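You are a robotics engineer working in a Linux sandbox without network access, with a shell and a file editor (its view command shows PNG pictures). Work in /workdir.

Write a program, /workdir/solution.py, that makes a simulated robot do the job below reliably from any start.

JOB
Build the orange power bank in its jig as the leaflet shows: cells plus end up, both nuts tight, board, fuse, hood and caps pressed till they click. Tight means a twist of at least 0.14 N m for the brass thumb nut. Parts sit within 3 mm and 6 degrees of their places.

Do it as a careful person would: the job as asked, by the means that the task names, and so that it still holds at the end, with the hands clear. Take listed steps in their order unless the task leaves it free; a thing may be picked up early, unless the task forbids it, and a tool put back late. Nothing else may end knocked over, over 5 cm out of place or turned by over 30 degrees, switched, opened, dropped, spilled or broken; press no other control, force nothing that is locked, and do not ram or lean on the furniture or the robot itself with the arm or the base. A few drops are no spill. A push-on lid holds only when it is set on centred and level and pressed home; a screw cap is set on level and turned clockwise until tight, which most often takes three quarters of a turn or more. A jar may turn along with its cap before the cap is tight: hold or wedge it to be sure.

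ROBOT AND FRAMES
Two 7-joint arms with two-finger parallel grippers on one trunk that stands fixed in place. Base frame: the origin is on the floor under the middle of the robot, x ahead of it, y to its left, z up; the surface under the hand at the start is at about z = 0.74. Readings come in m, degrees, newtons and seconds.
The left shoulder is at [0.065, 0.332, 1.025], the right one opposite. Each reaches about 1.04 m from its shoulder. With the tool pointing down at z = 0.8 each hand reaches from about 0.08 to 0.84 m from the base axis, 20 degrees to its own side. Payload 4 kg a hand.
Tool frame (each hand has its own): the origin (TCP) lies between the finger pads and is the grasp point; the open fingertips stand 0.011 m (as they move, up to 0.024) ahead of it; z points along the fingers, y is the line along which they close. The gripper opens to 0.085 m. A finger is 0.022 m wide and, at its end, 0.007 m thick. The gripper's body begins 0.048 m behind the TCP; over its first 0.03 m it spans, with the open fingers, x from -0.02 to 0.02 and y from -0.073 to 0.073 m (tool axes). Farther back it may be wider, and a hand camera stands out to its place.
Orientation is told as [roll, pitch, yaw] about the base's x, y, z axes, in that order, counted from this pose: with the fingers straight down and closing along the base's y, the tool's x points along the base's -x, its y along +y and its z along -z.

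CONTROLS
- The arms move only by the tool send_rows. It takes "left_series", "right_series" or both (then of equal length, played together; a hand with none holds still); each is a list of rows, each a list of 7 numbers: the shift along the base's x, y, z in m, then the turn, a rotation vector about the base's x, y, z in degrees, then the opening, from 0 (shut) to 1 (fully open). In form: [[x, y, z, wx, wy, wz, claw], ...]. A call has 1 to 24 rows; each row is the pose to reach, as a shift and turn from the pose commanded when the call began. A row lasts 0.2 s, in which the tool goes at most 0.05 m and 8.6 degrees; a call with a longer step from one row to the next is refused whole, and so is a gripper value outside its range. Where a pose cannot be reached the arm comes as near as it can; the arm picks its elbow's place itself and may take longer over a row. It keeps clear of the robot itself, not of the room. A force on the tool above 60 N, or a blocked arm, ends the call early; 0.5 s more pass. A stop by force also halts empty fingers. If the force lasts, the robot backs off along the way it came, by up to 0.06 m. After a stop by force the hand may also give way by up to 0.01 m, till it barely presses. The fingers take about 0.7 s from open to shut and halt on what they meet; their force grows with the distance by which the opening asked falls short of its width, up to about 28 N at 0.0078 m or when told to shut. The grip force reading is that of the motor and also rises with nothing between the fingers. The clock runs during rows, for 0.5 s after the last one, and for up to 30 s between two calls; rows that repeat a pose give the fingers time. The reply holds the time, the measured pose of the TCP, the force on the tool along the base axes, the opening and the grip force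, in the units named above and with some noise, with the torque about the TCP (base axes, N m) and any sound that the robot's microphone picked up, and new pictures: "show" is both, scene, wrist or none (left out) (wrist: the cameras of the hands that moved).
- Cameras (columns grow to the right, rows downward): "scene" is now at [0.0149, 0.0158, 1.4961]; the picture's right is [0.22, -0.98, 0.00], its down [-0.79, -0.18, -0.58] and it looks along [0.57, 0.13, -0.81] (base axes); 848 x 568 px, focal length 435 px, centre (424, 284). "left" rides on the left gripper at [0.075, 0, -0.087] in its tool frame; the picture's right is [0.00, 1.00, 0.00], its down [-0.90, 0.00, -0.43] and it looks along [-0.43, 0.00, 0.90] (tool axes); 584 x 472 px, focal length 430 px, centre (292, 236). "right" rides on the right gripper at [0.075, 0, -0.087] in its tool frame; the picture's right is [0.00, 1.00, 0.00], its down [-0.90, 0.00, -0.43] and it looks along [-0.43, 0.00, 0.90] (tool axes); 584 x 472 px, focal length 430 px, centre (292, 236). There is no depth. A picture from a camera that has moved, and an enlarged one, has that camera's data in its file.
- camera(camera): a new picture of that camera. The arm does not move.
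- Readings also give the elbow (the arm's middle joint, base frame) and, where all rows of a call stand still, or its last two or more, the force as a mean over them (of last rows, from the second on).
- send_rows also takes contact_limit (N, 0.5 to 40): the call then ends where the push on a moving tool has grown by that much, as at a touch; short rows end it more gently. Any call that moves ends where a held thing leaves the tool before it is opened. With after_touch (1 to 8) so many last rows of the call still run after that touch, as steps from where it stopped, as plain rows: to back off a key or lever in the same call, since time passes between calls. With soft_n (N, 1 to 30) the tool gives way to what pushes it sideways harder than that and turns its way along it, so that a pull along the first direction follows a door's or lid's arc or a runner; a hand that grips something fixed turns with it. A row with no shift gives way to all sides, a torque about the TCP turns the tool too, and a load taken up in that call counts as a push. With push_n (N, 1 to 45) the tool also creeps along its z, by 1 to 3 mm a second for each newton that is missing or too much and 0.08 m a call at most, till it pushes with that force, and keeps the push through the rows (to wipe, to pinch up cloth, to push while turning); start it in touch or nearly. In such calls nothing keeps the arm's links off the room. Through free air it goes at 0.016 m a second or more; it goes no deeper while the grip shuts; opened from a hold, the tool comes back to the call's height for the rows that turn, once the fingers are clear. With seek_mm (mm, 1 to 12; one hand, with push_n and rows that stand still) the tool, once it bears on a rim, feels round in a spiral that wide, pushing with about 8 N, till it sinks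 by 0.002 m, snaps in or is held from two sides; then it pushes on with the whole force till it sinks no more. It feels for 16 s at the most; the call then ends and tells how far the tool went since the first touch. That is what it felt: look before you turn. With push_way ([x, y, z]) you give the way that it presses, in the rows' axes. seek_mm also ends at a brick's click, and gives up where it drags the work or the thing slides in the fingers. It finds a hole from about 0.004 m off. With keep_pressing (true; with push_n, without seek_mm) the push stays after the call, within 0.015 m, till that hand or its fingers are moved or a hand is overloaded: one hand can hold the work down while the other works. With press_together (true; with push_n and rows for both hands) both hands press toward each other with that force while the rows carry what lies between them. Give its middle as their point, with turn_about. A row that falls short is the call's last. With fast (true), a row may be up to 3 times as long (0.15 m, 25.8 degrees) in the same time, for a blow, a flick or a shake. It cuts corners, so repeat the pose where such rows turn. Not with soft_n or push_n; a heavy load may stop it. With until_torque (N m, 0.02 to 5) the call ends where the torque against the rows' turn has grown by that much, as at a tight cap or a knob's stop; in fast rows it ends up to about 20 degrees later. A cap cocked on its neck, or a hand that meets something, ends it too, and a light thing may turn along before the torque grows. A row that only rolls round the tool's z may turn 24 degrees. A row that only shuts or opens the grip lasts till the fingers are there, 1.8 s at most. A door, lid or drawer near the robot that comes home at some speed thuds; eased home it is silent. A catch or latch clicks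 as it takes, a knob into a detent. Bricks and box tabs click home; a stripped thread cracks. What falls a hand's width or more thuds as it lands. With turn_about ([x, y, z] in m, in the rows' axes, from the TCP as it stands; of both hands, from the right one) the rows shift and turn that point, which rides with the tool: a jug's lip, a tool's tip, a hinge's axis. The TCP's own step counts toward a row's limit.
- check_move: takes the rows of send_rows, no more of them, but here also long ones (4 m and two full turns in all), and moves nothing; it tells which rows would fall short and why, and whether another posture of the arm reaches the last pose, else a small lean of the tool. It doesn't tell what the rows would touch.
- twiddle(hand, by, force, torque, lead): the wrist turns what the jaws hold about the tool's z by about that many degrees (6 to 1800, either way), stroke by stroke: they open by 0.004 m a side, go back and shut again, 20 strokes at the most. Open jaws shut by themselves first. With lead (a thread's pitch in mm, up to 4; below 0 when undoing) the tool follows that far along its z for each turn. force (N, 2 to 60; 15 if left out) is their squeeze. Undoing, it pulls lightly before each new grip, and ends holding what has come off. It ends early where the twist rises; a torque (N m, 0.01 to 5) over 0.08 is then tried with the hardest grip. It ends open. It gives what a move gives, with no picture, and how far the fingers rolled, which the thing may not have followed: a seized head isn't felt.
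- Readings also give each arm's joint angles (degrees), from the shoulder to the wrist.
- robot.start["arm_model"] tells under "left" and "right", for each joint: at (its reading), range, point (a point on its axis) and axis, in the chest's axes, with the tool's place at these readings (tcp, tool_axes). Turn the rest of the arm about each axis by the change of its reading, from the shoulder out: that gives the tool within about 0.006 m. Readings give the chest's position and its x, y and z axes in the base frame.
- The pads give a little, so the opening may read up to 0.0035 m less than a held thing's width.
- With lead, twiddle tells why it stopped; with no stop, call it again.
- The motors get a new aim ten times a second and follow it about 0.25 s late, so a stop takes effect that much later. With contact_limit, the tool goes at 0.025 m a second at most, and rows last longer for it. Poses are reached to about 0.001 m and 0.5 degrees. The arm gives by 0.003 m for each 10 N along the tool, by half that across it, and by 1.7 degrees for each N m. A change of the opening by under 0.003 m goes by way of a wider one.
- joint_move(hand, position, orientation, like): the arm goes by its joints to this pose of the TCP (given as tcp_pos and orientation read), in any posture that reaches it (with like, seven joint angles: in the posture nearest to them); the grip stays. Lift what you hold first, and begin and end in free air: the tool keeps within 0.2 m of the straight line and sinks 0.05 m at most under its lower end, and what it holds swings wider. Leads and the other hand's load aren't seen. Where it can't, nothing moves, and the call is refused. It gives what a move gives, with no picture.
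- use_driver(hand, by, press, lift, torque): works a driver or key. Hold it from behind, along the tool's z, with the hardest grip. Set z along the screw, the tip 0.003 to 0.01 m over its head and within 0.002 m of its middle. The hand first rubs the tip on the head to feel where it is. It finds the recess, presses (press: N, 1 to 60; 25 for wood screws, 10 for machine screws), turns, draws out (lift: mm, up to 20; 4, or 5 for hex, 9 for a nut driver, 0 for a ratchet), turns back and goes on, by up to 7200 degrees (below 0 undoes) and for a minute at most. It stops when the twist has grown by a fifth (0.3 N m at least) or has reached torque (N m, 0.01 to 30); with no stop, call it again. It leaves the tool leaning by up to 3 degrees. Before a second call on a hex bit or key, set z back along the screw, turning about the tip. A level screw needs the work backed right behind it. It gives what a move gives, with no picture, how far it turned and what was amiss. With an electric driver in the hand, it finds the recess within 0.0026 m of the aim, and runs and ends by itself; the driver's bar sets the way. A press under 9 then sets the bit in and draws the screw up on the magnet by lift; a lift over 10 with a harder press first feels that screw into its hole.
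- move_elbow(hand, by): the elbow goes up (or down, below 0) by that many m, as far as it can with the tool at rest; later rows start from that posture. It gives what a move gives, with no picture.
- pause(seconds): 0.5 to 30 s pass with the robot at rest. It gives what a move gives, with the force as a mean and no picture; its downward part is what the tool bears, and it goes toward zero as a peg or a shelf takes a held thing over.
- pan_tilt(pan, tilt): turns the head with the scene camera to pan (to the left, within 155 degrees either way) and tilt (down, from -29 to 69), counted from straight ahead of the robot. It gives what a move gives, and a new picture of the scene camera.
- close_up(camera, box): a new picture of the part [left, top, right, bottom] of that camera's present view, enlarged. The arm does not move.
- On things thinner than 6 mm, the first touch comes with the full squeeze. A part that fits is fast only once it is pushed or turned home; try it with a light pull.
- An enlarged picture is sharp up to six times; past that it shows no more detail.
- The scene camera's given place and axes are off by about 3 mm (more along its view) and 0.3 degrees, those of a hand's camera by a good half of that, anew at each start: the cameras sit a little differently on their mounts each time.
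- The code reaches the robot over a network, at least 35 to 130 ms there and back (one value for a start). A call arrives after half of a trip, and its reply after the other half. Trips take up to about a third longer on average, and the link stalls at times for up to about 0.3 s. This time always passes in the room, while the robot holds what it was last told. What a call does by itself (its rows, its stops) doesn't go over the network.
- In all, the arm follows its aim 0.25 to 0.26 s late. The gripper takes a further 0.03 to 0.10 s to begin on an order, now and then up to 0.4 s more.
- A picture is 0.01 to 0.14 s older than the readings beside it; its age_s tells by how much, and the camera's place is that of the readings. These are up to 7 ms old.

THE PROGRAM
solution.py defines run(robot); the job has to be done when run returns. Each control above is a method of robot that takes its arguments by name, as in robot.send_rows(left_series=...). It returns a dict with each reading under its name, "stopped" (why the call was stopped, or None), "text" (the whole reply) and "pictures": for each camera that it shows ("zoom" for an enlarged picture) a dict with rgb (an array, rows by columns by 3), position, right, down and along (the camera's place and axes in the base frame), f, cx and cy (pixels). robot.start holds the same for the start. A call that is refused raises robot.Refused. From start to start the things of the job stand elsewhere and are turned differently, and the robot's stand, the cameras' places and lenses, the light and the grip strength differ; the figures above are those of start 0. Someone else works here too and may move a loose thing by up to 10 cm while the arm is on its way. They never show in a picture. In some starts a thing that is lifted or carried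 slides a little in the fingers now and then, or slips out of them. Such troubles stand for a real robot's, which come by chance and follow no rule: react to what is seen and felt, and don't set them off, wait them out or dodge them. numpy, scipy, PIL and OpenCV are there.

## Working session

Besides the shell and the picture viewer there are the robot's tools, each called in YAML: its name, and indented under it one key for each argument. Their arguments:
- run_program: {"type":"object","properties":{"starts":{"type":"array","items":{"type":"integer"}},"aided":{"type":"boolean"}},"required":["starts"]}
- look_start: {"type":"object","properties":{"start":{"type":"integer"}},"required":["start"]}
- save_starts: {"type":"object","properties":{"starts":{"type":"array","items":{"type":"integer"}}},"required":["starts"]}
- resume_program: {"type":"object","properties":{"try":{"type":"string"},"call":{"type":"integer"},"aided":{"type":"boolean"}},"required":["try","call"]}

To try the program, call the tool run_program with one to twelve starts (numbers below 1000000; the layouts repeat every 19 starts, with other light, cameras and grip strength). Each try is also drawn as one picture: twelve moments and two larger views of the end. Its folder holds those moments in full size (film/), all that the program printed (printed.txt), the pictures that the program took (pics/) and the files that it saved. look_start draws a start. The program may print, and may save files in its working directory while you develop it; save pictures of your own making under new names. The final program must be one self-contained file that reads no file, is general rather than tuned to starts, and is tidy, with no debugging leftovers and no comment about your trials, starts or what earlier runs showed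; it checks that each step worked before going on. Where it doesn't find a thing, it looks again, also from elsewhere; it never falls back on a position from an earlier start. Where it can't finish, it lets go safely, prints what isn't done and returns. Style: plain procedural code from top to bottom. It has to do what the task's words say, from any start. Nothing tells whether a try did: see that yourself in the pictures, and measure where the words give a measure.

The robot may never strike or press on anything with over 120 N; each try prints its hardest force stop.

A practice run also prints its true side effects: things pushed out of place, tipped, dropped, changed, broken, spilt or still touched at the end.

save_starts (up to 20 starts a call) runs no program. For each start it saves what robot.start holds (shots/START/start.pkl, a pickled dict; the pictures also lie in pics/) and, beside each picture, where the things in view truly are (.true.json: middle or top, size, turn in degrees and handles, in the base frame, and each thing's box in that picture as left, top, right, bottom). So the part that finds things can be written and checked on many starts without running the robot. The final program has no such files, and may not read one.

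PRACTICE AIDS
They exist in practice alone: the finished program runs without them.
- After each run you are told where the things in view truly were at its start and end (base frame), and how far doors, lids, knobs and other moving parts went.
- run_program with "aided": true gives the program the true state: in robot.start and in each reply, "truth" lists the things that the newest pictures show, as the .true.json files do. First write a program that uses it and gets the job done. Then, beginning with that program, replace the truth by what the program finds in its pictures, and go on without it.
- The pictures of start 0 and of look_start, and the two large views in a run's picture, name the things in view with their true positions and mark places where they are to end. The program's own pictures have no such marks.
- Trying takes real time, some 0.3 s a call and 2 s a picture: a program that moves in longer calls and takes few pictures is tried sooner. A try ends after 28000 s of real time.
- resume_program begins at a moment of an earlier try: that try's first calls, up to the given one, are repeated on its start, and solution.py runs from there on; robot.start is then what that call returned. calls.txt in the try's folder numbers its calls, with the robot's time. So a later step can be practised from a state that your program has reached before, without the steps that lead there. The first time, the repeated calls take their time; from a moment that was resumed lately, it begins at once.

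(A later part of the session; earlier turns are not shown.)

```bash
cd /workdir; cat src/f_plan.py src/g_survey.py
```

```text
from e_move import *  #dev
# ---------------------------------------------------------------- choosing grips

# A pair of faces that may be gripped: the middle and the size of the box between them, the turn that takes the
# y axis to the closing axis, the height on the part that the fingers stay above, and the least cover by the pads.
Pinch = namedtuple("Pinch", "middle size turn floor cover", defaults=((0, 0, 0), -99, 0.27))
LENGTHWISE, THROUGH = (0, 0, 90), (90, 0, 0)
PINCHES = {
    "cell": [Pinch((0, 0, 32.25), (0, 18.3, 64.5))],
    "spacer": [Pinch((0, 0, 5.5), (50, 49, 11))],
    "plate": [Pinch((0, -7, 5.3), (30, 14, 7.4), floor=2.4), Pinch((0, -7, 5.3), (14, 30, 7.4), LENGTHWISE, 2.4)],
    "nut": [Pinch((0, 0, 5), (0, 19.6, 10))],
    "board": [Pinch((*p, 9.1), (14, 6.8, 15), floor=5) for p in PORTS],
    "fuse": [Pinch((0, 0, 5.75), (19, 5.5, 11.5)), Pinch((0, 0, 5.75), (5.5, 19, 11.5), LENGTHWISE)],
    "hood": [Pinch((0, 0, 31.5), (50, 58, 63))],
    "black cap": [Pinch((0, 0, 3.7), (12.5, 12, 7.4)), Pinch((0, 0, 3.7), (5.5, 19, 7.4), LENGTHWISE),
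                  Pinch((0, 0, -2), (3.2, 11.6, 4), LENGTHWISE)],
    "blue cap": [Pinch((0, 0, 3.75), (0, 14, 7.5)), Pinch((0, 0, -1.9), (0, 7.2, 3.8))]}
# Further grips that only serve to lift a large part that has tumbled.
TUMBLED_PINCHES = {
    "plate": [pinch for x in (-50, 50) for pinch in (Pinch((x, -1.7, 6.9), (24, 44.7, 9), (16, 0, 0), cover=0.75),
                                                     Pinch((x, 0, 3.5), (24, 46, 9), cover=0.75),
                                                     Pinch((x, -18, 0.8), (24, 1.6, 10), THROUGH, cover=0.75))],
    "board": [pinch for x in (-30, 30) for pinch in (Pinch((x, 4.1, 8.9), (20, 36.4, 9), (-27, 0, 0), cover=0.75),
                                                     Pinch((x, 0, 3.5), (20, 40, 9), cover=0.75),
                                                     Pinch((x, 16, 0.8), (20, 1.6, 8), THROUGH, cover=0.75))],
    "hood": [pinch for x in (-56, 56) for pinch in (Pinch((x, 0, 31.5), (24, 58, 63), cover=0.75),
                                                    Pinch((x, -21, 31.5), (24, 63, 16), THROUGH, cover=0.75),
                                                    Pinch((x, 21, 31.5), (24, 63, 16), THROUGH, cover=0.75))]}
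# In the handover of a small part the giving fingers stay below the first height on it, the taking ones above the second.
SHARE_AT = {"cell": (38, 39.2), "nut": (4.2, 5), "fuse": (5.3, 6.2), "black cap": (3.2, 3.1), "blue cap": (3.2, 3.1)}
SLACKS = {10: 0, 5.5: 0.5}
MAX_LEAN = 52


def symmetries(kind):
    return [spun(angle) for angle in range(0, 360, 15 if kind in ROUND else 180 if kind in SMALL else 360)]


def pinch_frame(pinch, angle, flip):
    """The tool's pose on the part with the fingertips at the middle of the faces."""
    R = turn(pinch.turn) @ turn([0, angle, 0]) @ turn(UP * flip) @ DOWN
    return frame(pinch.middle - fingertip(pinch.size[1]) * R[:, 2], R)


@lru_cache
def pad_places(kind, pinch, angle, flip, low, high):
    """The places of the TCP at which the pads cover enough of the faces, and how poor each is.
    A round face, which has no length, must lie well inside the pad's edges."""
    G, (length, width, height) = pinch_frame(pinch, angle, flip), pinch.size
    along, up = np.linspace(-length / 2, length / 2, 13 if length else 1), ((np.arange(32) + 0.5) / 32 - 0.5) * height
    to_tool = turn(pinch.turn).T @ G[:3, :3]
    face, margin = lattice(along, [0], up) @ to_tool, np.abs(to_tool[0]) * (0 if length else 3.5)
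    (left, _, near), (right, _, far) = face.min(0), face.max(0)
    shifts = lattice(np.linspace(left - 9, right + 9, 45), [0], np.linspace(near + 2, min(far + 4, near + 26), 20))
    on_pad = (np.abs(face[:, 0] - shifts[:, :1]) <= 11 - margin[0]) & (face[:, 2] <= shifts[:, 2:] - margin[2])
    enough = (min(length, 22) + 1) * np.clip(height - 1.5, 5.5, 16)
    cover = np.minimum(on_pad.mean(1) * (length + 1) * height / enough, 1)
    centre = on_pad @ face / np.maximum(on_pad.sum(1), 1)[:, None]
    flaws = 3 * (1 - cover) + 0.03 * np.abs(centre[:, 0] - shifts[:, 0]) + 0.02 * np.abs(centre[:, 0]) + 0.002 * shifts[:, 2]
    places = apply(G, shifts)
    tips, body = (points @ G[:3, :3].T for points in gripper(width + 1.5, width + max(SLACKS)))
    wide_tips = tips @ G[:3, :3] * (1.1, 1, 1) @ G[:3, :3].T
    lowest, highest = places[:, 2] + tips[:, 2].min(), places[:, 2] + tips[:, 2].max()
    good = (cover >= pinch.cover) & (lowest >= max(low, pinch.floor)) & (highest <= high)
    for (normals, offsets), (points, least) in product(SHAPES[kind]["planes"], ((wide_tips, 0.4), (body, 2))):
        good[good] = ((places[good, None] + points) @ normals.T - offsets).max(2).min(1) > least
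    return places[good], flaws[good] + 0.5 * (pinch.turn == LENGTHWISE)


def obstacle_maps(*without):
    heights = relief(*without)
    return [widened(heights, by) for by in (1, 3, 7)]


def crowding(maps, P, R, places, width):
    """For each place of the TCP on a part at P: the cost of the tight room, and the opening to use."""
    P, costs = on_bench(P), []
    for slack, penalty in SLACKS.items():
        tips, body = (np.float32(apply(P, places)[:, None] + points @ (P[:3, :3] @ R).T) for points in gripper(width, width + slack))
        free = gap(maps[0], tips) > 0.8
        free[free] = gap(maps[2], body[free]) > 4
        costs.append(np.where(free, penalty + 0.7 * (gap(maps[1], tips) < 0.8), np.inf))
    return np.min(costs, 0), width + np.array(list(SLACKS))[np.argmin(costs, 0)]


def effort(hand, T):
    """The cost of working at this tool pose and of getting there from above."""
    lean = angle_between(T[:3, 2], -UP)
    if lean > MAX_LEAN:
        return np.inf
    failures = sum(norm((T - F)[:3, 3]) < 20 and norm(turn_between(T, F)) < 18 for F in S["failed grips"])
    high = frame([*T[:2, 3], S["bench"][2, 3] + 215], T[:3, :3])
    return (lean / 25) ** 2 + strain(hand, T) + strain(hand, high) / 4 + strain(hand, roomy(high)) / 4 + 2 * failures


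def grips(hand, kind, pinches, sites, maps, low=-99, high=999, count=1):
    """The best grips that suit the part at all these poses, each turned as its symmetry allows."""
    spins, options, found = symmetries(kind), [], []
    for pinch, angle, flip in product(pinches, range(-180, 180, 10), (0, 180) if len(spins) == 1 else (0,)):
        G = pinch_frame(pinch, angle, flip)
        efforts = np.array([[effort(hand, P @ spin @ G) for spin in spins] for P in sites])
        options.append((efforts.min(1).sum(), efforts, G[:3, :3], pinch.size[1], (pinch, angle, flip)))
    for bound, efforts, R, width, key in sorted(options, key=lambda option: option[0]):
        if bound >= (found[count - 1]["cost"] if len(found) >= count else np.inf):
            break
        places, flaws = pad_places(kind, *key, low, high)
        if not len(places):
            continue
        costs, openings = np.full((2, *efforts.shape, len(places)), np.inf)
        for i, j in np.argwhere(np.isfinite(efforts)):
            costs[i, j], openings[i, j] = crowding(maps, sites[i] @ spins[j], R, places, width)
        costs += efforts[..., None]
        total = flaws + costs.min(1).sum(0)
        k = total.argmin()
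        j = costs[0, :, k].argmin()
        if total[k] < np.inf:
            found.append(dict(cost=total[k], tool=spins[j] @ frame(places[k], R), width=width, opening=openings[0, j, k]))
            found.sort(key=lambda grip: grip["cost"])
    return found[:count]


def rough_grips(hand, thing, maps):
    """Grips from straight above on whatever sticks out of a part, across one of its narrow ways."""
    points, found = apply(thing["T"], SHAPES[thing["kind"]]["point"]), []
    top, turns = points[:, 2].max(), np.array([turn(yaw * UP) @ DOWN for yaw in range(0, 360, 3)])
    for depth in (4, 5.5, 7.5, 10, 14):
        spans, upper = (points[points[:, 2] > top - share * depth] @ turns for share in (1, 0.6))
        widths, slopes = np.ptp(spans[..., 1], axis=1), np.ptp(spans[..., 1], axis=1) - np.ptp(upper[..., 1], axis=1)
        for i in np.flatnonzero((widths <= np.minimum(np.roll(widths, 1), np.roll(widths, -1))) & (widths > 4) & (widths < 70)):
            centre, width = turns[i] @ (spans[i].min(0) + spans[i].max(0)) / 2, round(widths[i])
            T = frame([*centre[:2], top - depth + fingertip(width)], turns[i])
            (cost,), (opening,) = crowding(maps, T, LEVEL, np.zeros((1, 3)), width)
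            cost += effort(hand, T) + 2 + 12 / depth + slopes[i] / 2
            found += [dict(cost=cost, tool=inv(thing["T"]) @ T, width=width, opening=opening)] if cost < np.inf else []
    return found


def fitting_pose(held, seats, maps):
    """Of a part's poses at its seat, the one that best suits the hand as it holds the part now."""
    G, options = inv(held["offset"]), []
    for P in seats:
        costs, openings = zip(*(crowding(maps, shifted(P, rise * UP), G[:3, :3], G[None, :3, 3], held["width"]) for rise in (0, 2.5)))
        options.append((min(costs[0][0], costs[1][0] + 2) + effort("left", P @ G), P, openings[np.isinf(costs[0][0]) * 1][0]))
    cost, P, release = min(options, key=lambda option: option[0])
    if cost == np.inf:
        raise Mishap(f"the {held['kind']} sits askew in the fingers")
    return P, release


def closeness(kind, give, take):
    """The cost of the two hands coming near each other on the same part."""
    a, b = ([apply(grip["tool"], points) for points in gripper(grip["width"], grip["width"] + 12)] for grip in (give, take))
    bodies = min(cdist(np.vstack(a), b[1]).min(), cdist(a[1], b[0]).min())
    apart = bodies > 9 if kind in SHARE_AT else bodies > 18 and cdist(a[0], b[0]).min() > 10
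    return max(18 - bodies, 0) / 9 if apart and angle_between(give["tool"][:3, 2], take["tool"][:3, 2]) > 70 else np.inf


def meeting_pose(give, take):
    """The pose in the air in which both hands reach the part most easily, and its cost."""
    across, options = unit(take["tool"][:3, 2] - give["tool"][:3, 2]), []
    upright = Rotation.align_vectors([[0, -1, 0]], [across])[0].as_matrix()
    for yaw, pitch, roll in product((0, -25, 25), (0, -20, 20), range(0, 360, 20)):
        P = frame([440, 20, S["bench"][2, 3] + 240], turn(yaw * UP) @ turn([pitch, 0, 0]) @ turn([0, roll, 0]) @ upright)
        tools = {"right": P @ give["tool"], "left": P @ take["tool"]}
        options.append((sum(strain(hand, T) + strain(hand, T @ frame([0, 0, -70])) + (angle_between(T[:3, 2], -UP) / 70) ** 2
                            for hand, T in tools.items()), P))
    return min(options, key=lambda option: option[0])


def plan_handover(thing, seat, maps):
    """A grip for the right hand on the lying part, one for the left that suits the seat, and their meeting."""
    kind, plans = thing["kind"], []
    if kind in SHARE_AT:
        gives = grips("right", kind, PINCHES[kind], [thing["T"]], maps, high=SHARE_AT[kind][0], count=6)
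        takes = grips("left", kind, PINCHES[kind], [seat], maps, low=SHARE_AT[kind][1], count=3) if gives else []
    else:
        gives = grips("right", kind, TUMBLED_PINCHES.get(kind, []), [thing["T"]], maps, count=12)
        takes = grips("left", kind, PINCHES[kind], [seat], maps, count=8) if gives else []
    pairs = [({**give, "tool": give["tool"] @ spun(flip)}, {**take, "tool": spin @ take["tool"]})
             for give, take, flip, spin in product(gives, takes, (0, 180), symmetries(kind)[::6 if kind in ROUND else 1])]
    for give, take in sorted(pairs, key=lambda pair: pair[0]["cost"] + pair[1]["cost"]):
        pick_up = thing["T"] @ give["tool"]
        room = crowding(maps, thing["T"], give["tool"][:3, :3], give["tool"][None, :3, 3], give["width"])[0][0]
        if len(plans) < 8 and effort("right", pick_up) + room < np.inf and (near := closeness(kind, give, take)) < np.inf:
            cost, P = meeting_pose(give, take)
            cost += give["cost"] + take["cost"] + strain("right", pick_up) + near
            plans += [dict(cost=cost, give=give, take=take, meeting=P)] if cost < np.inf else []
    return min(plans, key=lambda plan: plan["cost"], default=None)


def plan_drag(thing):
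    """The hand, its pose with the shut fingertips on a thing's top, and the way that draws the thing into the clear."""
    maps, outline = obstacle_maps(thing), apply(on_bench(thing["T"]), SHAPES[thing["kind"]]["point"])
    room = cv2.distanceTransform(np.uint8(maps[0] < outline[:, 2].min() + 2), cv2.DIST_L2, 3)
    top, options = apply(inv(S["bench"]), middle_of(thing)), []
    top[2] = height_at(widened(relief(*(other for other in S["things"] if other is not thing), room=False), 4), top)
    for azimuth, length in product(range(0, 360, 15), (35, 70)):
        way = turn(azimuth * UP)[:, 0]
        rooms = height_at(room, outline + np.linspace(8, length, 8)[:, None, None] * way)
        hindrance = 10 * (rooms == 0).mean(1).sum() - min(rooms[-1].min(), 40) / 8 + length / 70
        for lean, roll, offset in product((0, 20, 35), (0, 90, 180, 270), (0, 4, 8)) if hindrance < 3 else ():
            R = turn(azimuth * UP) @ turn([0, lean, 0]) @ turn(roll * UP) @ DOWN
            T, shift = S["bench"] @ frame(top + offset * way - fingertip(0) * R[:, 2], R), S["bench"][:3, :3] @ way * length
            ends = np.outer([0, 1], shift @ T[:3, :3])
            cost = hindrance + offset / 4 + crowding(maps, shifted(T, 3 * UP), LEVEL, ends, 0)[0].sum()
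            options += [(cost + effort(hand, T) + strain(hand, shifted(T, shift)), hand, T, shift) for hand in OTHER if cost < np.inf]
    return min((option for option in options if option[0] < np.inf), key=lambda option: option[0], default=[None])[1:]


def free_spot(kind):
    """A clear place in front of the jig that both hands reach."""
    room = cv2.distanceTransform(np.uint8(relief() == 0), cv2.DIST_L2, 3)
    score = np.minimum(room, SHAPES[kind]["size"] / 2 + 45) - 0.08 * norm(MAP - apply(inv(S["bench"]), [430, 30, 0])[:2])
    score[(np.abs(MAP - (90, -150)) > (190, 90)).any(-1)] = -np.inf
    return MAP[np.unravel_index(score.argmax(), score.shape)]

from f_plan import *  #dev
# ---------------------------------------------------------------- getting to know the bench

SEARCH_AREA = frame([565, 205, 740], turn(-90 * UP))
# A large part that scores less than this is looked at from all sides.
SURE = {"cell": 0.42, "spacer": 0.5, "plate": 0.58, "board": 0.58, "hood": 0.7}


def jig_candidates(pan):
    """Where the head's camera sees something like the jig, the likeliest first."""
    shot = note(S["robot"].pan_tilt(pan=pan, tilt=54))["pictures"]["scene"]
    centre = np.array([shot["cx"], shot["cy"]])
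    half = 0.44 * shot["f"] * centre / centre[0]
    shot = S["robot"].close_up(camera="scene", box=[*(centre - half).tolist(), *(centre + half).tolist()])["pictures"]["zoom"]
    axes = Rotation.from_matrix(np.c_[shot["right"], shot["down"], shot["along"]]).as_matrix()
    pics = [picture(shot, frame(1000 * np.array(shot["position"]), axes))]
    S.update(bench=SEARCH_AREA, things=[], ground=bench_colour(pics))
    fits = [settle("jig", [T], pics, 12, (20, 20, 2, 1, 1, 20)) for T in spots("jig", LEVEL, pics, 4, relief(room=False))]
    return [frame([*T[:2, 3], SEARCH_AREA[2, 3]]) @ spun(heading(T[:, 0]) % 180 - 180)
            for T, score in sorted(fits, key=lambda r: -r[1]) if score > 0.15]


def calibrate_hand(hand, doubt):
    """Looks at the empty jig from four sides. Returns its pose, or None if it isn't the jig."""
    S["mount"][hand], pics = MOUNT, []
    for x, twist in ((-60, 180), (60, 180), (0, 110), (0, 280)):
        pics.append(look_at(hand, apply(S["bench"], [x / 6, 0, 48]), 210, 160, pics[-2:], twist=twist))
    fix, jig, share = calibrate(pics, S["bench"], doubt)
    dev_print("cal", hand, f"{share:.2f}", jig[:3, 3], S["cal"][:6])  #dev
    S["mount"][hand] = MOUNT @ fix
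    return jig if share > 0.55 else None


def find_jig():
    for pan in (15, 0, 30):
        for T in jig_candidates(pan)[:2]:
            S.update(bench=T, things=[dict(kind="jig", T=T, fixed=True)])
            jig = calibrate_hand("left", 8)
            if jig is not None:
                S.update(bench=jig, things=[dict(kind="jig", T=jig, fixed=True)])
                if calibrate_hand("right", 0) is not None:
                    return
        park("right")
        park("left")
    raise Mishap("the jig was not found")


def sweep():
    """Looks over the whole bench, each time with the camera turned another way."""
    twist, shift = ((180, 0), (100, 40), (260, -40))[S["sweeps"] % 3]
    S["sweeps"] += 1
    columns = (-240, -60, 120, 300)
    places = [(x + shift, y, 0) for y, way in ((-180, 1), (-30, -1), (125, 1)) for x in columns[::way]]
    pics = [look_at("left", apply(S["bench"], place), 330, twist=twist) for place in places]
    S["ground"] = bench_colour(pics)
    take_stock(pics)
    dev_stock(pics)  #dev


def look_around(X):
    x, y, _ = apply(inv(S["bench"]), X)
    X, pics = apply(S["bench"], [np.clip(x, -260, 320), np.clip(y, -220, 150), 0]), []
    for _ in range(3):
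        pics.append(look_at("left", X, 320, earlier=pics))
    take_stock(pics)
    dev_stock(pics)  #dev


def colour_centre(thing, X, pics):
    """Where the lines of sight cross that go through the patches of the thing's colour nearest to X."""
    A, b = 0.001 * np.eye(3), 0.001 * X
    for pic in pics:
        mask = coloured(pic, thing["kind"], thing["T"]) & ~pic["covered"]
        _, _, stats, centres = cv2.connectedComponentsWithStats(np.uint8(mask))
        areas = stats[1:, cv2.CC_STAT_AREA] * (norm(X - pic["T"][:3, 3]) / pic["f"]) ** 2
        centres = centres[1:][areas > max(50, SHAPES[thing["kind"]]["size"] ** 2 / 30)]
        if len(centres):
            uv = centres[norm(centres - project(pic, X)).argmin()]
            ray = pic["T"][:3, :3] @ unit(np.r_[uv - pic["centre"], pic["f"]])
            across = np.eye(3) - np.outer(ray, ray)
            A, b = A + across, b + across @ pic["T"][:3, 3]
    return np.linalg.solve(A, b)


def look_all_round(thing, T, pics):
    """Finds the pose of a large part that has tumbled or been moved. Returns it with its score and the pictures."""
    kind, X = thing["kind"], middle_of(thing)
    X, pics = X + np.clip(colour_centre(thing, X, pics) - X, -60, 60) * (1, 1, 0), []
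    for azimuth in (0, 90, 180, 270):
        side = turn((heading(T[:, 0]) + azimuth) * UP) @ turn([0, 38, 0]) @ UP
        pics.append(look_at("left", X, 290, SHAPES[kind]["size"] + 70, pics, thing, facing=side))
    guesses = variants(kind, T) + all_ways(kind, colour_centre(thing, X, pics))
    return *settle(kind, guesses, pics, 8 if kind == "cell" else 14, [20] * 6), pics


def plus_end_on_top(thing):
    """A cell's pose, turned end for end if its plus pole is at the other end."""
    T, heights = thing["T"], relief(thing)
    if tilt(T) < 20 and all(shows_plus(T, pic) for pic in thing["pics"]):
        return T
    ends = sorted([T, T @ frame([0, 0, 64.5], OVERTURNED)], key=tilt)
    for P, reverse in (ends, ends[::-1]):
        X = apply(P, [0, 0, 64.5])
        pic = look_at("left", X, 220, 45, thing=thing, facing=P[:3, 2])
        dev_show("pole", "cell", P, [pic], shows_plus(P, pic))  #dev
        if angle_between(pic["T"][:3, 3] - X, P[:3, 2]) < 66 and not sight_blocked(heights, X, pic["T"][:3, 3]):
            return P if shows_plus(P, pic) else reverse
    return T


def inspect(thing):
    """Measures a thing's pose from close by. Forgets the thing if it isn't there."""
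    kind, X, pics = thing["kind"], middle_of(thing), []
    size = SHAPES[kind]["size"]
    for _ in range(3 if kind == "black cap" else 2):
        pics.append(look_at("left", X, 230 + size / 4, size + 40, pics, thing))
    guesses = variants(kind, thing["T"])
    if kind in SMALL and 2 < norm(shift := colour_centre(thing, X, pics) - X) < 20:
        guesses += variants(kind, shifted(thing["T"], shift))
    spread = (8, 8, 8, 3, 3, 20) if kind in ("cell", "nut") else (8, 8, 8, 20, 20, 20) if kind in SMALL else (10, 10, 5, 6, 6, 20)
    T, score = settle(kind, guesses, pics, 4 if kind in SMALL + ROUND else 8, spread)
    dev_show("inspect", kind, T, pics, f"{score:.2f}")  #dev
    if score < SURE.get(kind, 0) or kind in ("hood", "plate", "board") and tilt(T) > 25:
        T, score, pics = look_all_round(thing, T, pics)
        dev_show("allround", kind, T, pics, f"{score:.2f}")  #dev
    others = [middle_of(other) for other in S["things"] if other["kind"] == kind and other is not thing]
    if score < (0.36 if kind == "nut" else 0.27) or any(norm(apply(T, SHAPES[kind]["middle"]) - Y) < 9 for Y in others):
        forget(thing)
        S["mistaken"].append((kind, thing["T"][:3, 3]))
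        S["places to check"].append(X)
        return False
    thing.update(T=levelled(kind, T, pics), pics=pics)
    if kind == "cell":
        thing["T"] = plus_end_on_top(thing)
    return True


def lies_on(other, thing):
    corners, p = SHAPES[thing["kind"]]["corners"], apply(inv(thing["T"]), middle_of(other))
    inside = (p > corners.min(0) - (2, 2, 0)).all() and (p < corners.max(0) + (2, 2, 20)).all()
    return inside and middle_of(other)[2] > apply(thing["T"], [*p[:2], 2])[2] and other is not thing


def locate(kind):
    """A loose part of this kind, measured from close by. One that lies on the jig comes first."""
    sweeps = S["sweeps"]
    for _ in range(8):
        while S["places to check"]:
            look_around(S["places to check"].pop())
        if not loose(kind) and S["sweeps"] < sweeps + 2:
            sweep()
        parts = sorted(loose(kind), key=lambda t: (not lies_on(t, S["things"][0]), t.get("tries", 0), -t["score"]))
        if parts and inspect(parts[0]):
            return parts[0]
    raise Mishap(f"no {kind} was found")
```

```bash
cd /workdir; cat dev/lg.sh; ls runs | tail -15; W=190 dev/lg.sh 75 | grep -n -i -B12 -A14 "slipped" | head -90
```

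```text
#!/bin/bash
# lg.sh START [from step] [to step]: the log of the newest run
d=$(ls -d /workdir/runs/*_start$1 | tail -1); awk -v s="${2:-0}" -v e="${3:-99}" 'BEGIN{on=(s==0)} /==== step/{on=($5>=s && $5<=e)} on' $d/log.txt | grep -av "  > hardest press\|  stroke .* None$" | sed 's/ | hardest press[^|]*//; s/; the commanded pose is now the measured one//' | cut -c1-${W:-170}
042_start72
043_start21
043_start68
044_start73
044_start74
044_start75
044_start76
044_start77
044_start78
044_start79
044_start80
044_start83
044_start85
044_start87
044_start91
84-613 #414   held v38 spacer 0.81 [ 0.2 -0.  -0.4][ 0.2  0.1 -0. ] [ -0.5  -0.2 107. ] yaw -0.1 tilt 0.3
85-620 #420   push 4 [ 0.3 -0.6  0.3] [-0.1, 0.5, 0.3] False
86-626 #425   seated v39 spacer 0.95 [-0.1 -0.7  0.5] [-0.2 -3.5 -0.2] [ 0.7 -0.1 68. ] yaw -0.2 tilt 3.5
87-626 #425 ==== step 9 plate cpu 98
88-645 #433   inspect v40 plate 0.73 [-133.7 -210.6    6.9] yaw -157.1 tilt 3.8
89-645 #433 plan plate direct 2.6 None
90-645 #433 pick left plate cost 2.6 lean 10 open 24
91-658 #438   hover v41 plate 0.87 [-134.1 -209.9    7.8] yaw -157.0 tilt 0.0
92-665 #445   got [ 0.1 -0.6 -0.2] 14.3
93-679 #451   held v42 plate 0.58 [ 1.  -0.2  0.4][ 0.5 -6.5 -1. ] [ -3.2  -1.  109.7] yaw 1.2 tilt 6.4
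94-682 #454   push 4 [-1.  -0.5  8.7] [2.9, 0.4, 0.3] False
95-684 #455   > stopped in row 4 (left hand): the force on the tool passed its limit at 60 N (the readings are from after the stop)
96:684 #455 !! Trouble: the plate slipped out of the left hand.
97-684 #455 ==== step 9 plate cpu 100
98-701 #464 stock v43 hood [207 132  31] 0.83; board [-210   30   17] 0.62; black cap [104  88   6] 0.67; black cap [ 20 186   6] 0.66; nut [ 49 125   6] 0.50; blue cap [283   5   5] 0.48; fuse
99-717 #470   inspect v44 plate 0.68 [ 0.7 -0.2 80.7] yaw -0.4 tilt 2.1
100-717 #470 plan plate direct 0.3 None
101-717 #470 pick left plate cost 0.3 lean 0 open 24
102-722 #474   hover v45 plate 0.84 [ 0.7  0.4 80.7] yaw -0.5 tilt 0.0
103-731 #482   got [0.1 0.5 0.5] 14.0
104-735 #486   held v46 plate 0.88 [-0.7  0.7 -0.2][-0.9 -0.   0.1] [  0.7  -0.1 111. ] yaw -0.1 tilt 0.8
105-742 #492   push 4 [ 0.7 -0.   0.3] [0.9, 0.3, 0.6] False
106-746 #497   seated v47 plate 0.88 [ 1.2  0.  -0.6] [0.  5.9 0.1] [-0.   1.2 80.2] yaw 0.1 tilt 5.9
107-746 #497 ==== step 10 nut cpu 113
108-757 #506   inspect v48 nut 0.59 [ 49.3 124.4   5.1] yaw 91.1 tilt 1.4
109-757 #506 plan nut direct 0.2 None
110-757 #506 pick left nut cost 0.2 lean 0 open 30
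--
114-785 #527   push 4 [-0.4  0.  -0.6] [0.4, 0.8, 0.2] False
115-940 #620   stroke 25 0.15 60 [-0.01, 0.04, -0.11] [-1.3, 0.1, 1.2] 30.9 20.4 stopped in row 5 (left hand): the torque grew by the amount asked
116-944 #623   stroke 26 0.22499999999999998 119 [-0.09, 0.04, -0.11] [-1.7, 1.4, 0.6] 30.1 19.7 stopped in row 3 (left hand): the torque grew by the amount asked
117-947 #626   stroke 27 0.15 129 [0.01, 0.04, -0.19] [-2.3, 1.2, 0.7] 30.5 20.0 stopped in row 3 (left hand): the torque grew by the amount asked
118-954 #632   seated v51 nut 0.70 [-0.   0.3 -0.4] [ 1.6 -0.1  0.2] [-57.3   9.   79.2] yaw 0.2 tilt 1.6
119-954 #632 ==== step 11 nut cpu 121
120-965 #640   inspect v52 nut 0.56 [-59.6  88.6   5.1] yaw 88.5 tilt 1.1
121-965 #640 plan nut direct 0.2 None
122-965 #640 pick left nut cost 0.2 lean 0 open 30
123-975 #645   hover v53 nut 0.71 [-59.7  88.6   5. ] yaw 88.0 tilt 0.0
124-983 #653   got [0.  0.3 0.5] 19.7
125-985 #654   > stopped in row 9 (left hand): the held thing left the tool
126:985 #654 !! Trouble: the nut slipped out of the left hand.
127-985 #654 ==== step 11 nut cpu 127
128-1004 #665 stock v54 hood [207 132  31] 0.83; board [-210   30   17] 0.62; black cap [104  88   6] 0.67; black cap [ 20 186   6] 0.66; blue cap [283   5   5] 0.48; fuse [ 182 -206    2] 0.38;
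129-1022 #675   inspect v55 nut 0.56 [-60.4  88.5   4.5] yaw 91.2 tilt 0.6
130-1022 #675 plan nut direct 0.2 None
131-1022 #675 pick left nut cost 0.2 lean 0 open 30
132-1032 #680   hover v56 nut 0.77 [-60.5  88.5   5. ] yaw 91.0 tilt 0.0
133-1040 #687   got [0.5 0.  0.6] 19.6
134-1046 #692   held v57 nut 0.58 [-0.4 -0.1  0.3][-0.   0.2  0. ] [ 59.3   9.2 107.3] yaw 90.1 tilt 0.2
135-1050 #695   push 4 [-0.1 -0.7 -0.8] [0.4, 0.2, 0.4] False
136-1200 #784   stroke 25 0.15 58 [-0.01, 0.02, -0.18] [2.5, -0.8, 0.4] 30.8 19.9 stopped in row 5 (left hand): the torque grew by the amount asked
137-1205 #787   stroke 26 0.22499999999999998 109 [-0.03, 0.01, -0.14] [-0.5, -1.0, -0.1] 30.5 19.6 stopped in row 3 (left hand): the torque grew by the amount asked
138-1208 #790   stroke 27 0.15 128 [-0.01, 0.03, -0.16] [0.7, 0.4, 0.5] 30.9 19.3 stopped in row 3 (left hand): the torque grew by the amount asked
139-1215 #796   seated v58 nut 0.62 [ 0.2  0.3 -0.1] [-0.5 -0.4 -0. ] [56.7  9.2 79.5] yaw -0.0 tilt 0.6
140-1215 #796 ==== step 12 nut cpu 138
```

```bash
cd /workdir; ls runs/044_start75; grep -n "" runs/044_start75/calls.txt | sed -n 450,460p | cut -c1-600; grep -a -n "#45[2-6]" runs/044_start75/log.txt | cut -c1-400; cat runs/044_start75/printed.txt | tail -20
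```

```text
calls.txt
film
film.png
log.txt
pics
printed.txt
solution.py
v
450:450 678.8 s pause
451:451 678.8 s close_up
452:452 680.1 s send_rows
453:453 681.0 s send_rows
454:454 682.4 s send_rows
455:455 683.6 s send_rows
456:456 685.4 s send_rows
457:457 686.5 s pause
458:458 686.5 s camera
459:459 689.2 s joint_move
460:460 690.2 s pause
94:682 #454   push 4 [-1.  -0.5  8.7] [2.9, 0.4, 0.3] False
95:684 #455   > stopped in row 4 (left hand): the force on the tool passed its limit at 60 N (the readings are from after the stop); the commanded pose is now the measured one
96:684 #455 !! Trouble: the plate slipped out of the left hand.
97:684 #455 ==== step 9 plate cpu 100
[684s] Trouble: the plate slipped out of the left hand.
[985s] Trouble: the nut slipped out of the left hand.
[1621s] The power bank is built.
```

```bash
cd /workdir; cp solution.py /tmp/solution_044.py; cat > solution.py <<'EOF'
import numpy as np
from PIL import Image
def run(robot):
    r = robot.start
    print(r["left_tcp_pos"], r["left_orientation"], r["left_force"], r["left_opening"], r["left_grasp_force"])
    g = robot.close_up(camera="left", box=[142, 180, 442, 422])
    Image.fromarray(g["pictures"]["zoom"]["rgb"]).save("before.png")
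    for i in range(14):
        r = robot.send_rows(left_series=[[0, 0, -0.001, 0, 0, 0, 0]], contact_limit=9)
        print(i, r["left_tcp_pos"], r["left_orientation"], r["left_force"], r["left_ft_torque"], r["left_opening"], r["stopped"])
        if r["stopped"]:
            g = robot.close_up(camera="left", box=[142, 180, 442, 422])
            Image.fromarray(g["pictures"]["zoom"]["rgb"]).save(f"stop{i}.png")
            if "60" in r["stopped"]: break
EOF
```

```text
(no output)
```

resume_program:
  try: "044_start75"
  call: 454

```text
start 75: the program ran to its end; ended at 687 s after 15 calls; force stops 0; side effects: bank plate is still touched; picture: runs/045_start75/film.png
truly, at the start (base frame, m): teal cell middle [0.686, 0.39, 0.775], turned -130.0 degrees; teal cell middle [0.686, 0.35, 0.775], turned -93.0 degrees; teal cell middle [0.686, 0.31, 0.775], turned -56.0 degrees; teal cell middle [0.686, 0.27, 0.775], turned -19.0 degrees; teal cell middle [0.644, 0.39, 0.775], turned 18.0 degrees; teal cell middle [0.644, 0.35, 0.775], turned 55.0 degrees; teal cell middle [0.644, 0.31, 0.775], turned 92.0 degrees; teal cell middle [0.644, 0.27, 0.775], turned 129.0 degrees; white cell spacer middle [0.441, 0.033, 0.746], turned -71.0 degrees; red contact plate middle [0.33, 0.289, 0.748], turned 113.0 degrees; brass thumb nut middle [0.664, 0.106, 0.745], turned -106.0 degrees; brass thumb nut middle [0.628, 0.215, 0.745], turned 116.0 degrees; blue control board middle [0.57, 0.365, 0.757], turned -86.0 degrees; yellow fuse middle [0.333, -0.026, 0.743], turned 124.0 degrees; orange hood middle [0.673, -0.051, 0.771], turned 140.0 degrees; blue button cap middle [0.545, -0.128, 0.746], turned 79.0 degrees
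truly, at the end (base frame, m): teal cell middle [0.552, 0.143, 0.78], turned -170.0 degrees; teal cell middle [0.552, 0.191, 0.78], turned -65.0 degrees; teal cell middle [0.552, 0.167, 0.78], turned -80.0 degrees; teal cell middle [0.529, 0.19, 0.78], turned -7.0 degrees; teal cell middle [0.552, 0.119, 0.78], turned 56.0 degrees; teal cell middle [0.528, 0.143, 0.78], turned 11.0 degrees; teal cell middle [0.528, 0.119, 0.78], turned 86.0 degrees; teal cell middle [0.528, 0.167, 0.78], turned 96.0 degrees; white cell spacer middle [0.54, 0.155, 0.807], turned -90.0 degrees; red contact plate middle [0.541, 0.155, 0.821], turned -90.0 degrees; brass thumb nut middle [0.664, 0.106, 0.745], turned -106.0 degrees; brass thumb nut middle [0.628, 0.215, 0.745], turned 116.0 degrees; blue control board middle [0.57, 0.365, 0.757], turned -86.0 degrees; yellow fuse middle [0.333, -0.026, 0.743], turned 124.0 degrees; orange hood middle [0.673, -0.051, 0.771], turned 140.0 degrees; blue button cap middle [0.545, -0.128, 0.746], turned 79.0 degrees
[0.5314, 0.1508, 0.8495] [0.5, -3.3, -91.2] [0.1, -0.5, 0.0] 0.0002 22.3
0 [0.5302, 0.1501, 0.8486] [0.6, -3.4, -91.2] [-0.2, 0.1, -0.6] [0.02, 0.01, 0.01] 0.0002 None
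1 [0.5312, 0.1505, 0.8475] [0.6, -3.4, -91.1] [0.5, 0.4, -0.2] [0.0, 0.0, -0.03] 0.0002 None
2 [0.5313, 0.1504, 0.8474] [0.6, -3.3, -91.1] [-0.9, 0.3, 2.7] [0.05, 0.07, 0.04] 0.0002 None
3 [0.5313, 0.1503, 0.8474] [0.6, -3.3, -91.1] [-1.1, 0.4, 3.3] [0.04, 0.02, 0.0] 0.0002 None
4 [0.5313, 0.1503, 0.8474] [0.6, -3.3, -91.1] [-1.1, -0.4, 3.3] [0.06, 0.03, 0.01] 0.0002 None
5 [0.5313, 0.15, 0.8471] [0.7, -3.2, -91.1] [-1.3, 1.6, 6.8] [0.15, 0.0, 0.02] 0.0002 None
6 [0.5316, 0.15, 0.8471] [0.7, -3.2, -91.1] [-1.7, 1.7, 8.6] [0.13, 0.05, -0.01] 0.0002 None
7 [0.5317, 0.15, 0.8471] [0.7, -3.2, -91.2] [-2.6, 1.0, 8.9] [0.18, 0.11, 0.02] 0.0002 None
8 [0.5317, 0.15, 0.847] [0.8, -3.2, -91.2] [-2.6, 1.1, 11.9] [0.14, 0.04, 0.0] 0.0002 None
9 [0.5317, 0.1499, 0.847] [0.8, -3.2, -91.2] [-2.6, 1.5, 14.0] [0.21, 0.08, 0.02] 0.0002 None
10 [0.5317, 0.1499, 0.847] [1.0, -3.2, -91.1] [-1.3, 1.4, 16.5] [0.21, 0.05, 0.0] 0.0002 None
11 [0.5318, 0.1498, 0.8469] [0.9, -3.1, -91.1] [-3.6, 1.9, 17.0] [0.23, 0.1, -0.01] 0.0002 None
12 [0.5318, 0.1498, 0.847] [0.9, -3.1, -91.1] [-4.3, 2.0, 19.5] [0.22, 0.14, 0.0] 0.0002 None
13 [0.5319, 0.1497, 0.847] [0.9, -3.1, -91.1] [-5.1, 2.0, 20.9] [0.27, 0.12, -0.01] 0.0002 None
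```

```bash
cd /workdir; cp /tmp/solution_044.py solution.py; for s in 80 61 72; do echo == $s; W=260 dev/lg.sh $s | grep -a -B6 -A8 "finds no way" | head -30; done
```

```text
== 80
1337 #868   hover v61 hood 0.81 [194.2 142.1  31.5] yaw 166.7 tilt 0.0
1346 #874   got [-0.7  0.3  0.4] 58.0
1351 #877   swing refused left 1 [9.0, 45.5, -3.2, 64.4, -39.1, 75.4, -76.1] [ 39.3  49.2   0.   57.   30.3 100.2  48.9] [600.5  26.5 976. ] [540.1 136.2 974.8]
1351 #877   swing refused left 3 [9.0, 45.5, -3.2, 64.4, -39.1, 75.4, -76.1] [ 39.3  49.2   0.   57.   30.3 100.2  48.9] [600.5  26.5 976. ] [540.1 136.2 974.8]
1351 #877   swing refused left 2 [9.0, 45.5, -3.2, 64.4, -39.1, 75.4, -76.1] [ 39.3  49.2   0.   57.   30.3 100.2  48.9] [600.5  26.5 976. ] [540.1 136.2 974.8]
1355 #879   swing refused left 7 [7.4, 41.4, -1.1, 72.3, -33.6, 88.0, -53.8] [ 39.3  49.2   0.   57.   30.3 100.2  48.9] [502.6  91.2 976.5] [540.1 136.2 974.8]
1355 #879 !! Trouble: the left arm finds no way.
1355 #879 ==== step 15 hood cpu 136
1381 #893   inspect v62 hood 0.84 [ 139.6 -152.4   30.5] yaw 137.0 tilt 0.6
1381 #893 plan hood direct 1.0 None
1381 #893 pick left hood cost 1.0 lean 0 open 68
1385 #897   hover v63 hood 0.85 [ 139.7 -152.2   31.5] yaw 137.1 tilt 0.0
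1395 #906   got [-0.3  0.   0.2] 57.9
1412 #912   held v64 hood 0.64 [-0.  -0.1  1. ][-0.3  0.2 -0.3] [ -0.1   0.2 153.5] yaw 0.5 tilt 0.3
1426 #921   > heard: snap
== 61
1238 #813   hover v61 hood 0.88 [193.4 143.   31.5] yaw 166.7 tilt 0.0
1246 #818   got [ 0.2 -0.4  0.4] 57.8
1250 #820   swing refused left 1 [12.6, 63.7, -2.8, 25.9, -37.5, 90.2, -90.6] [ 39.3  49.1   0.   57.3  30.4 100.   49. ] [686.2 -21.5 976.9] [539.9 136.6 975. ]
1250 #820   swing refused left 3 [12.6, 63.7, -2.8, 25.9, -37.5, 90.2, -90.6] [ 39.3  49.1   0.   57.3  30.4 100.   49. ] [686.2 -21.5 976.9] [539.9 136.6 975. ]
1250 #820   swing refused left 2 [12.6, 63.7, -2.8, 25.9, -37.5, 90.2, -90.6] [ 39.3  49.1   0.   57.3  30.4 100.   49. ] [686.2 -21.5 976.9] [539.9 136.6 975. ]
1250 #820   swing refused left 7 [12.6, 63.7, -2.8, 25.9, -37.5, 90.2, -90.6] [ 39.3  49.1   0.   57.3  30.4 100.   49. ] [686.2 -21.5 976.9] [539.9 136.6 975. ]
1250 #820 !! Trouble: the left arm finds no way.
1250 #820 ==== step 15 hood cpu 124
1274 #833   inspect v62 hood 0.84 [ 143.2 -156.2   31.1] yaw 136.4 tilt 0.3
1274 #833 plan hood direct 1.0 None
1274 #833 pick left hood cost 1.0 lean 0 open 68
1289 #838   hover v63 hood 0.85 [ 143.3 -156.1   31.5] yaw 136.4 tilt 0.0
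1295 #842   got [ 0.5 -0.6  0.8] 58.1
1310 #848   held v64 hood 0.86 [ 0.1 -0.2  0.4][0.1 0.  0.2] [  0.5   1.  152.4] yaw -0.1 tilt 0.1
1322 #856   > heard: snap
== 72
```

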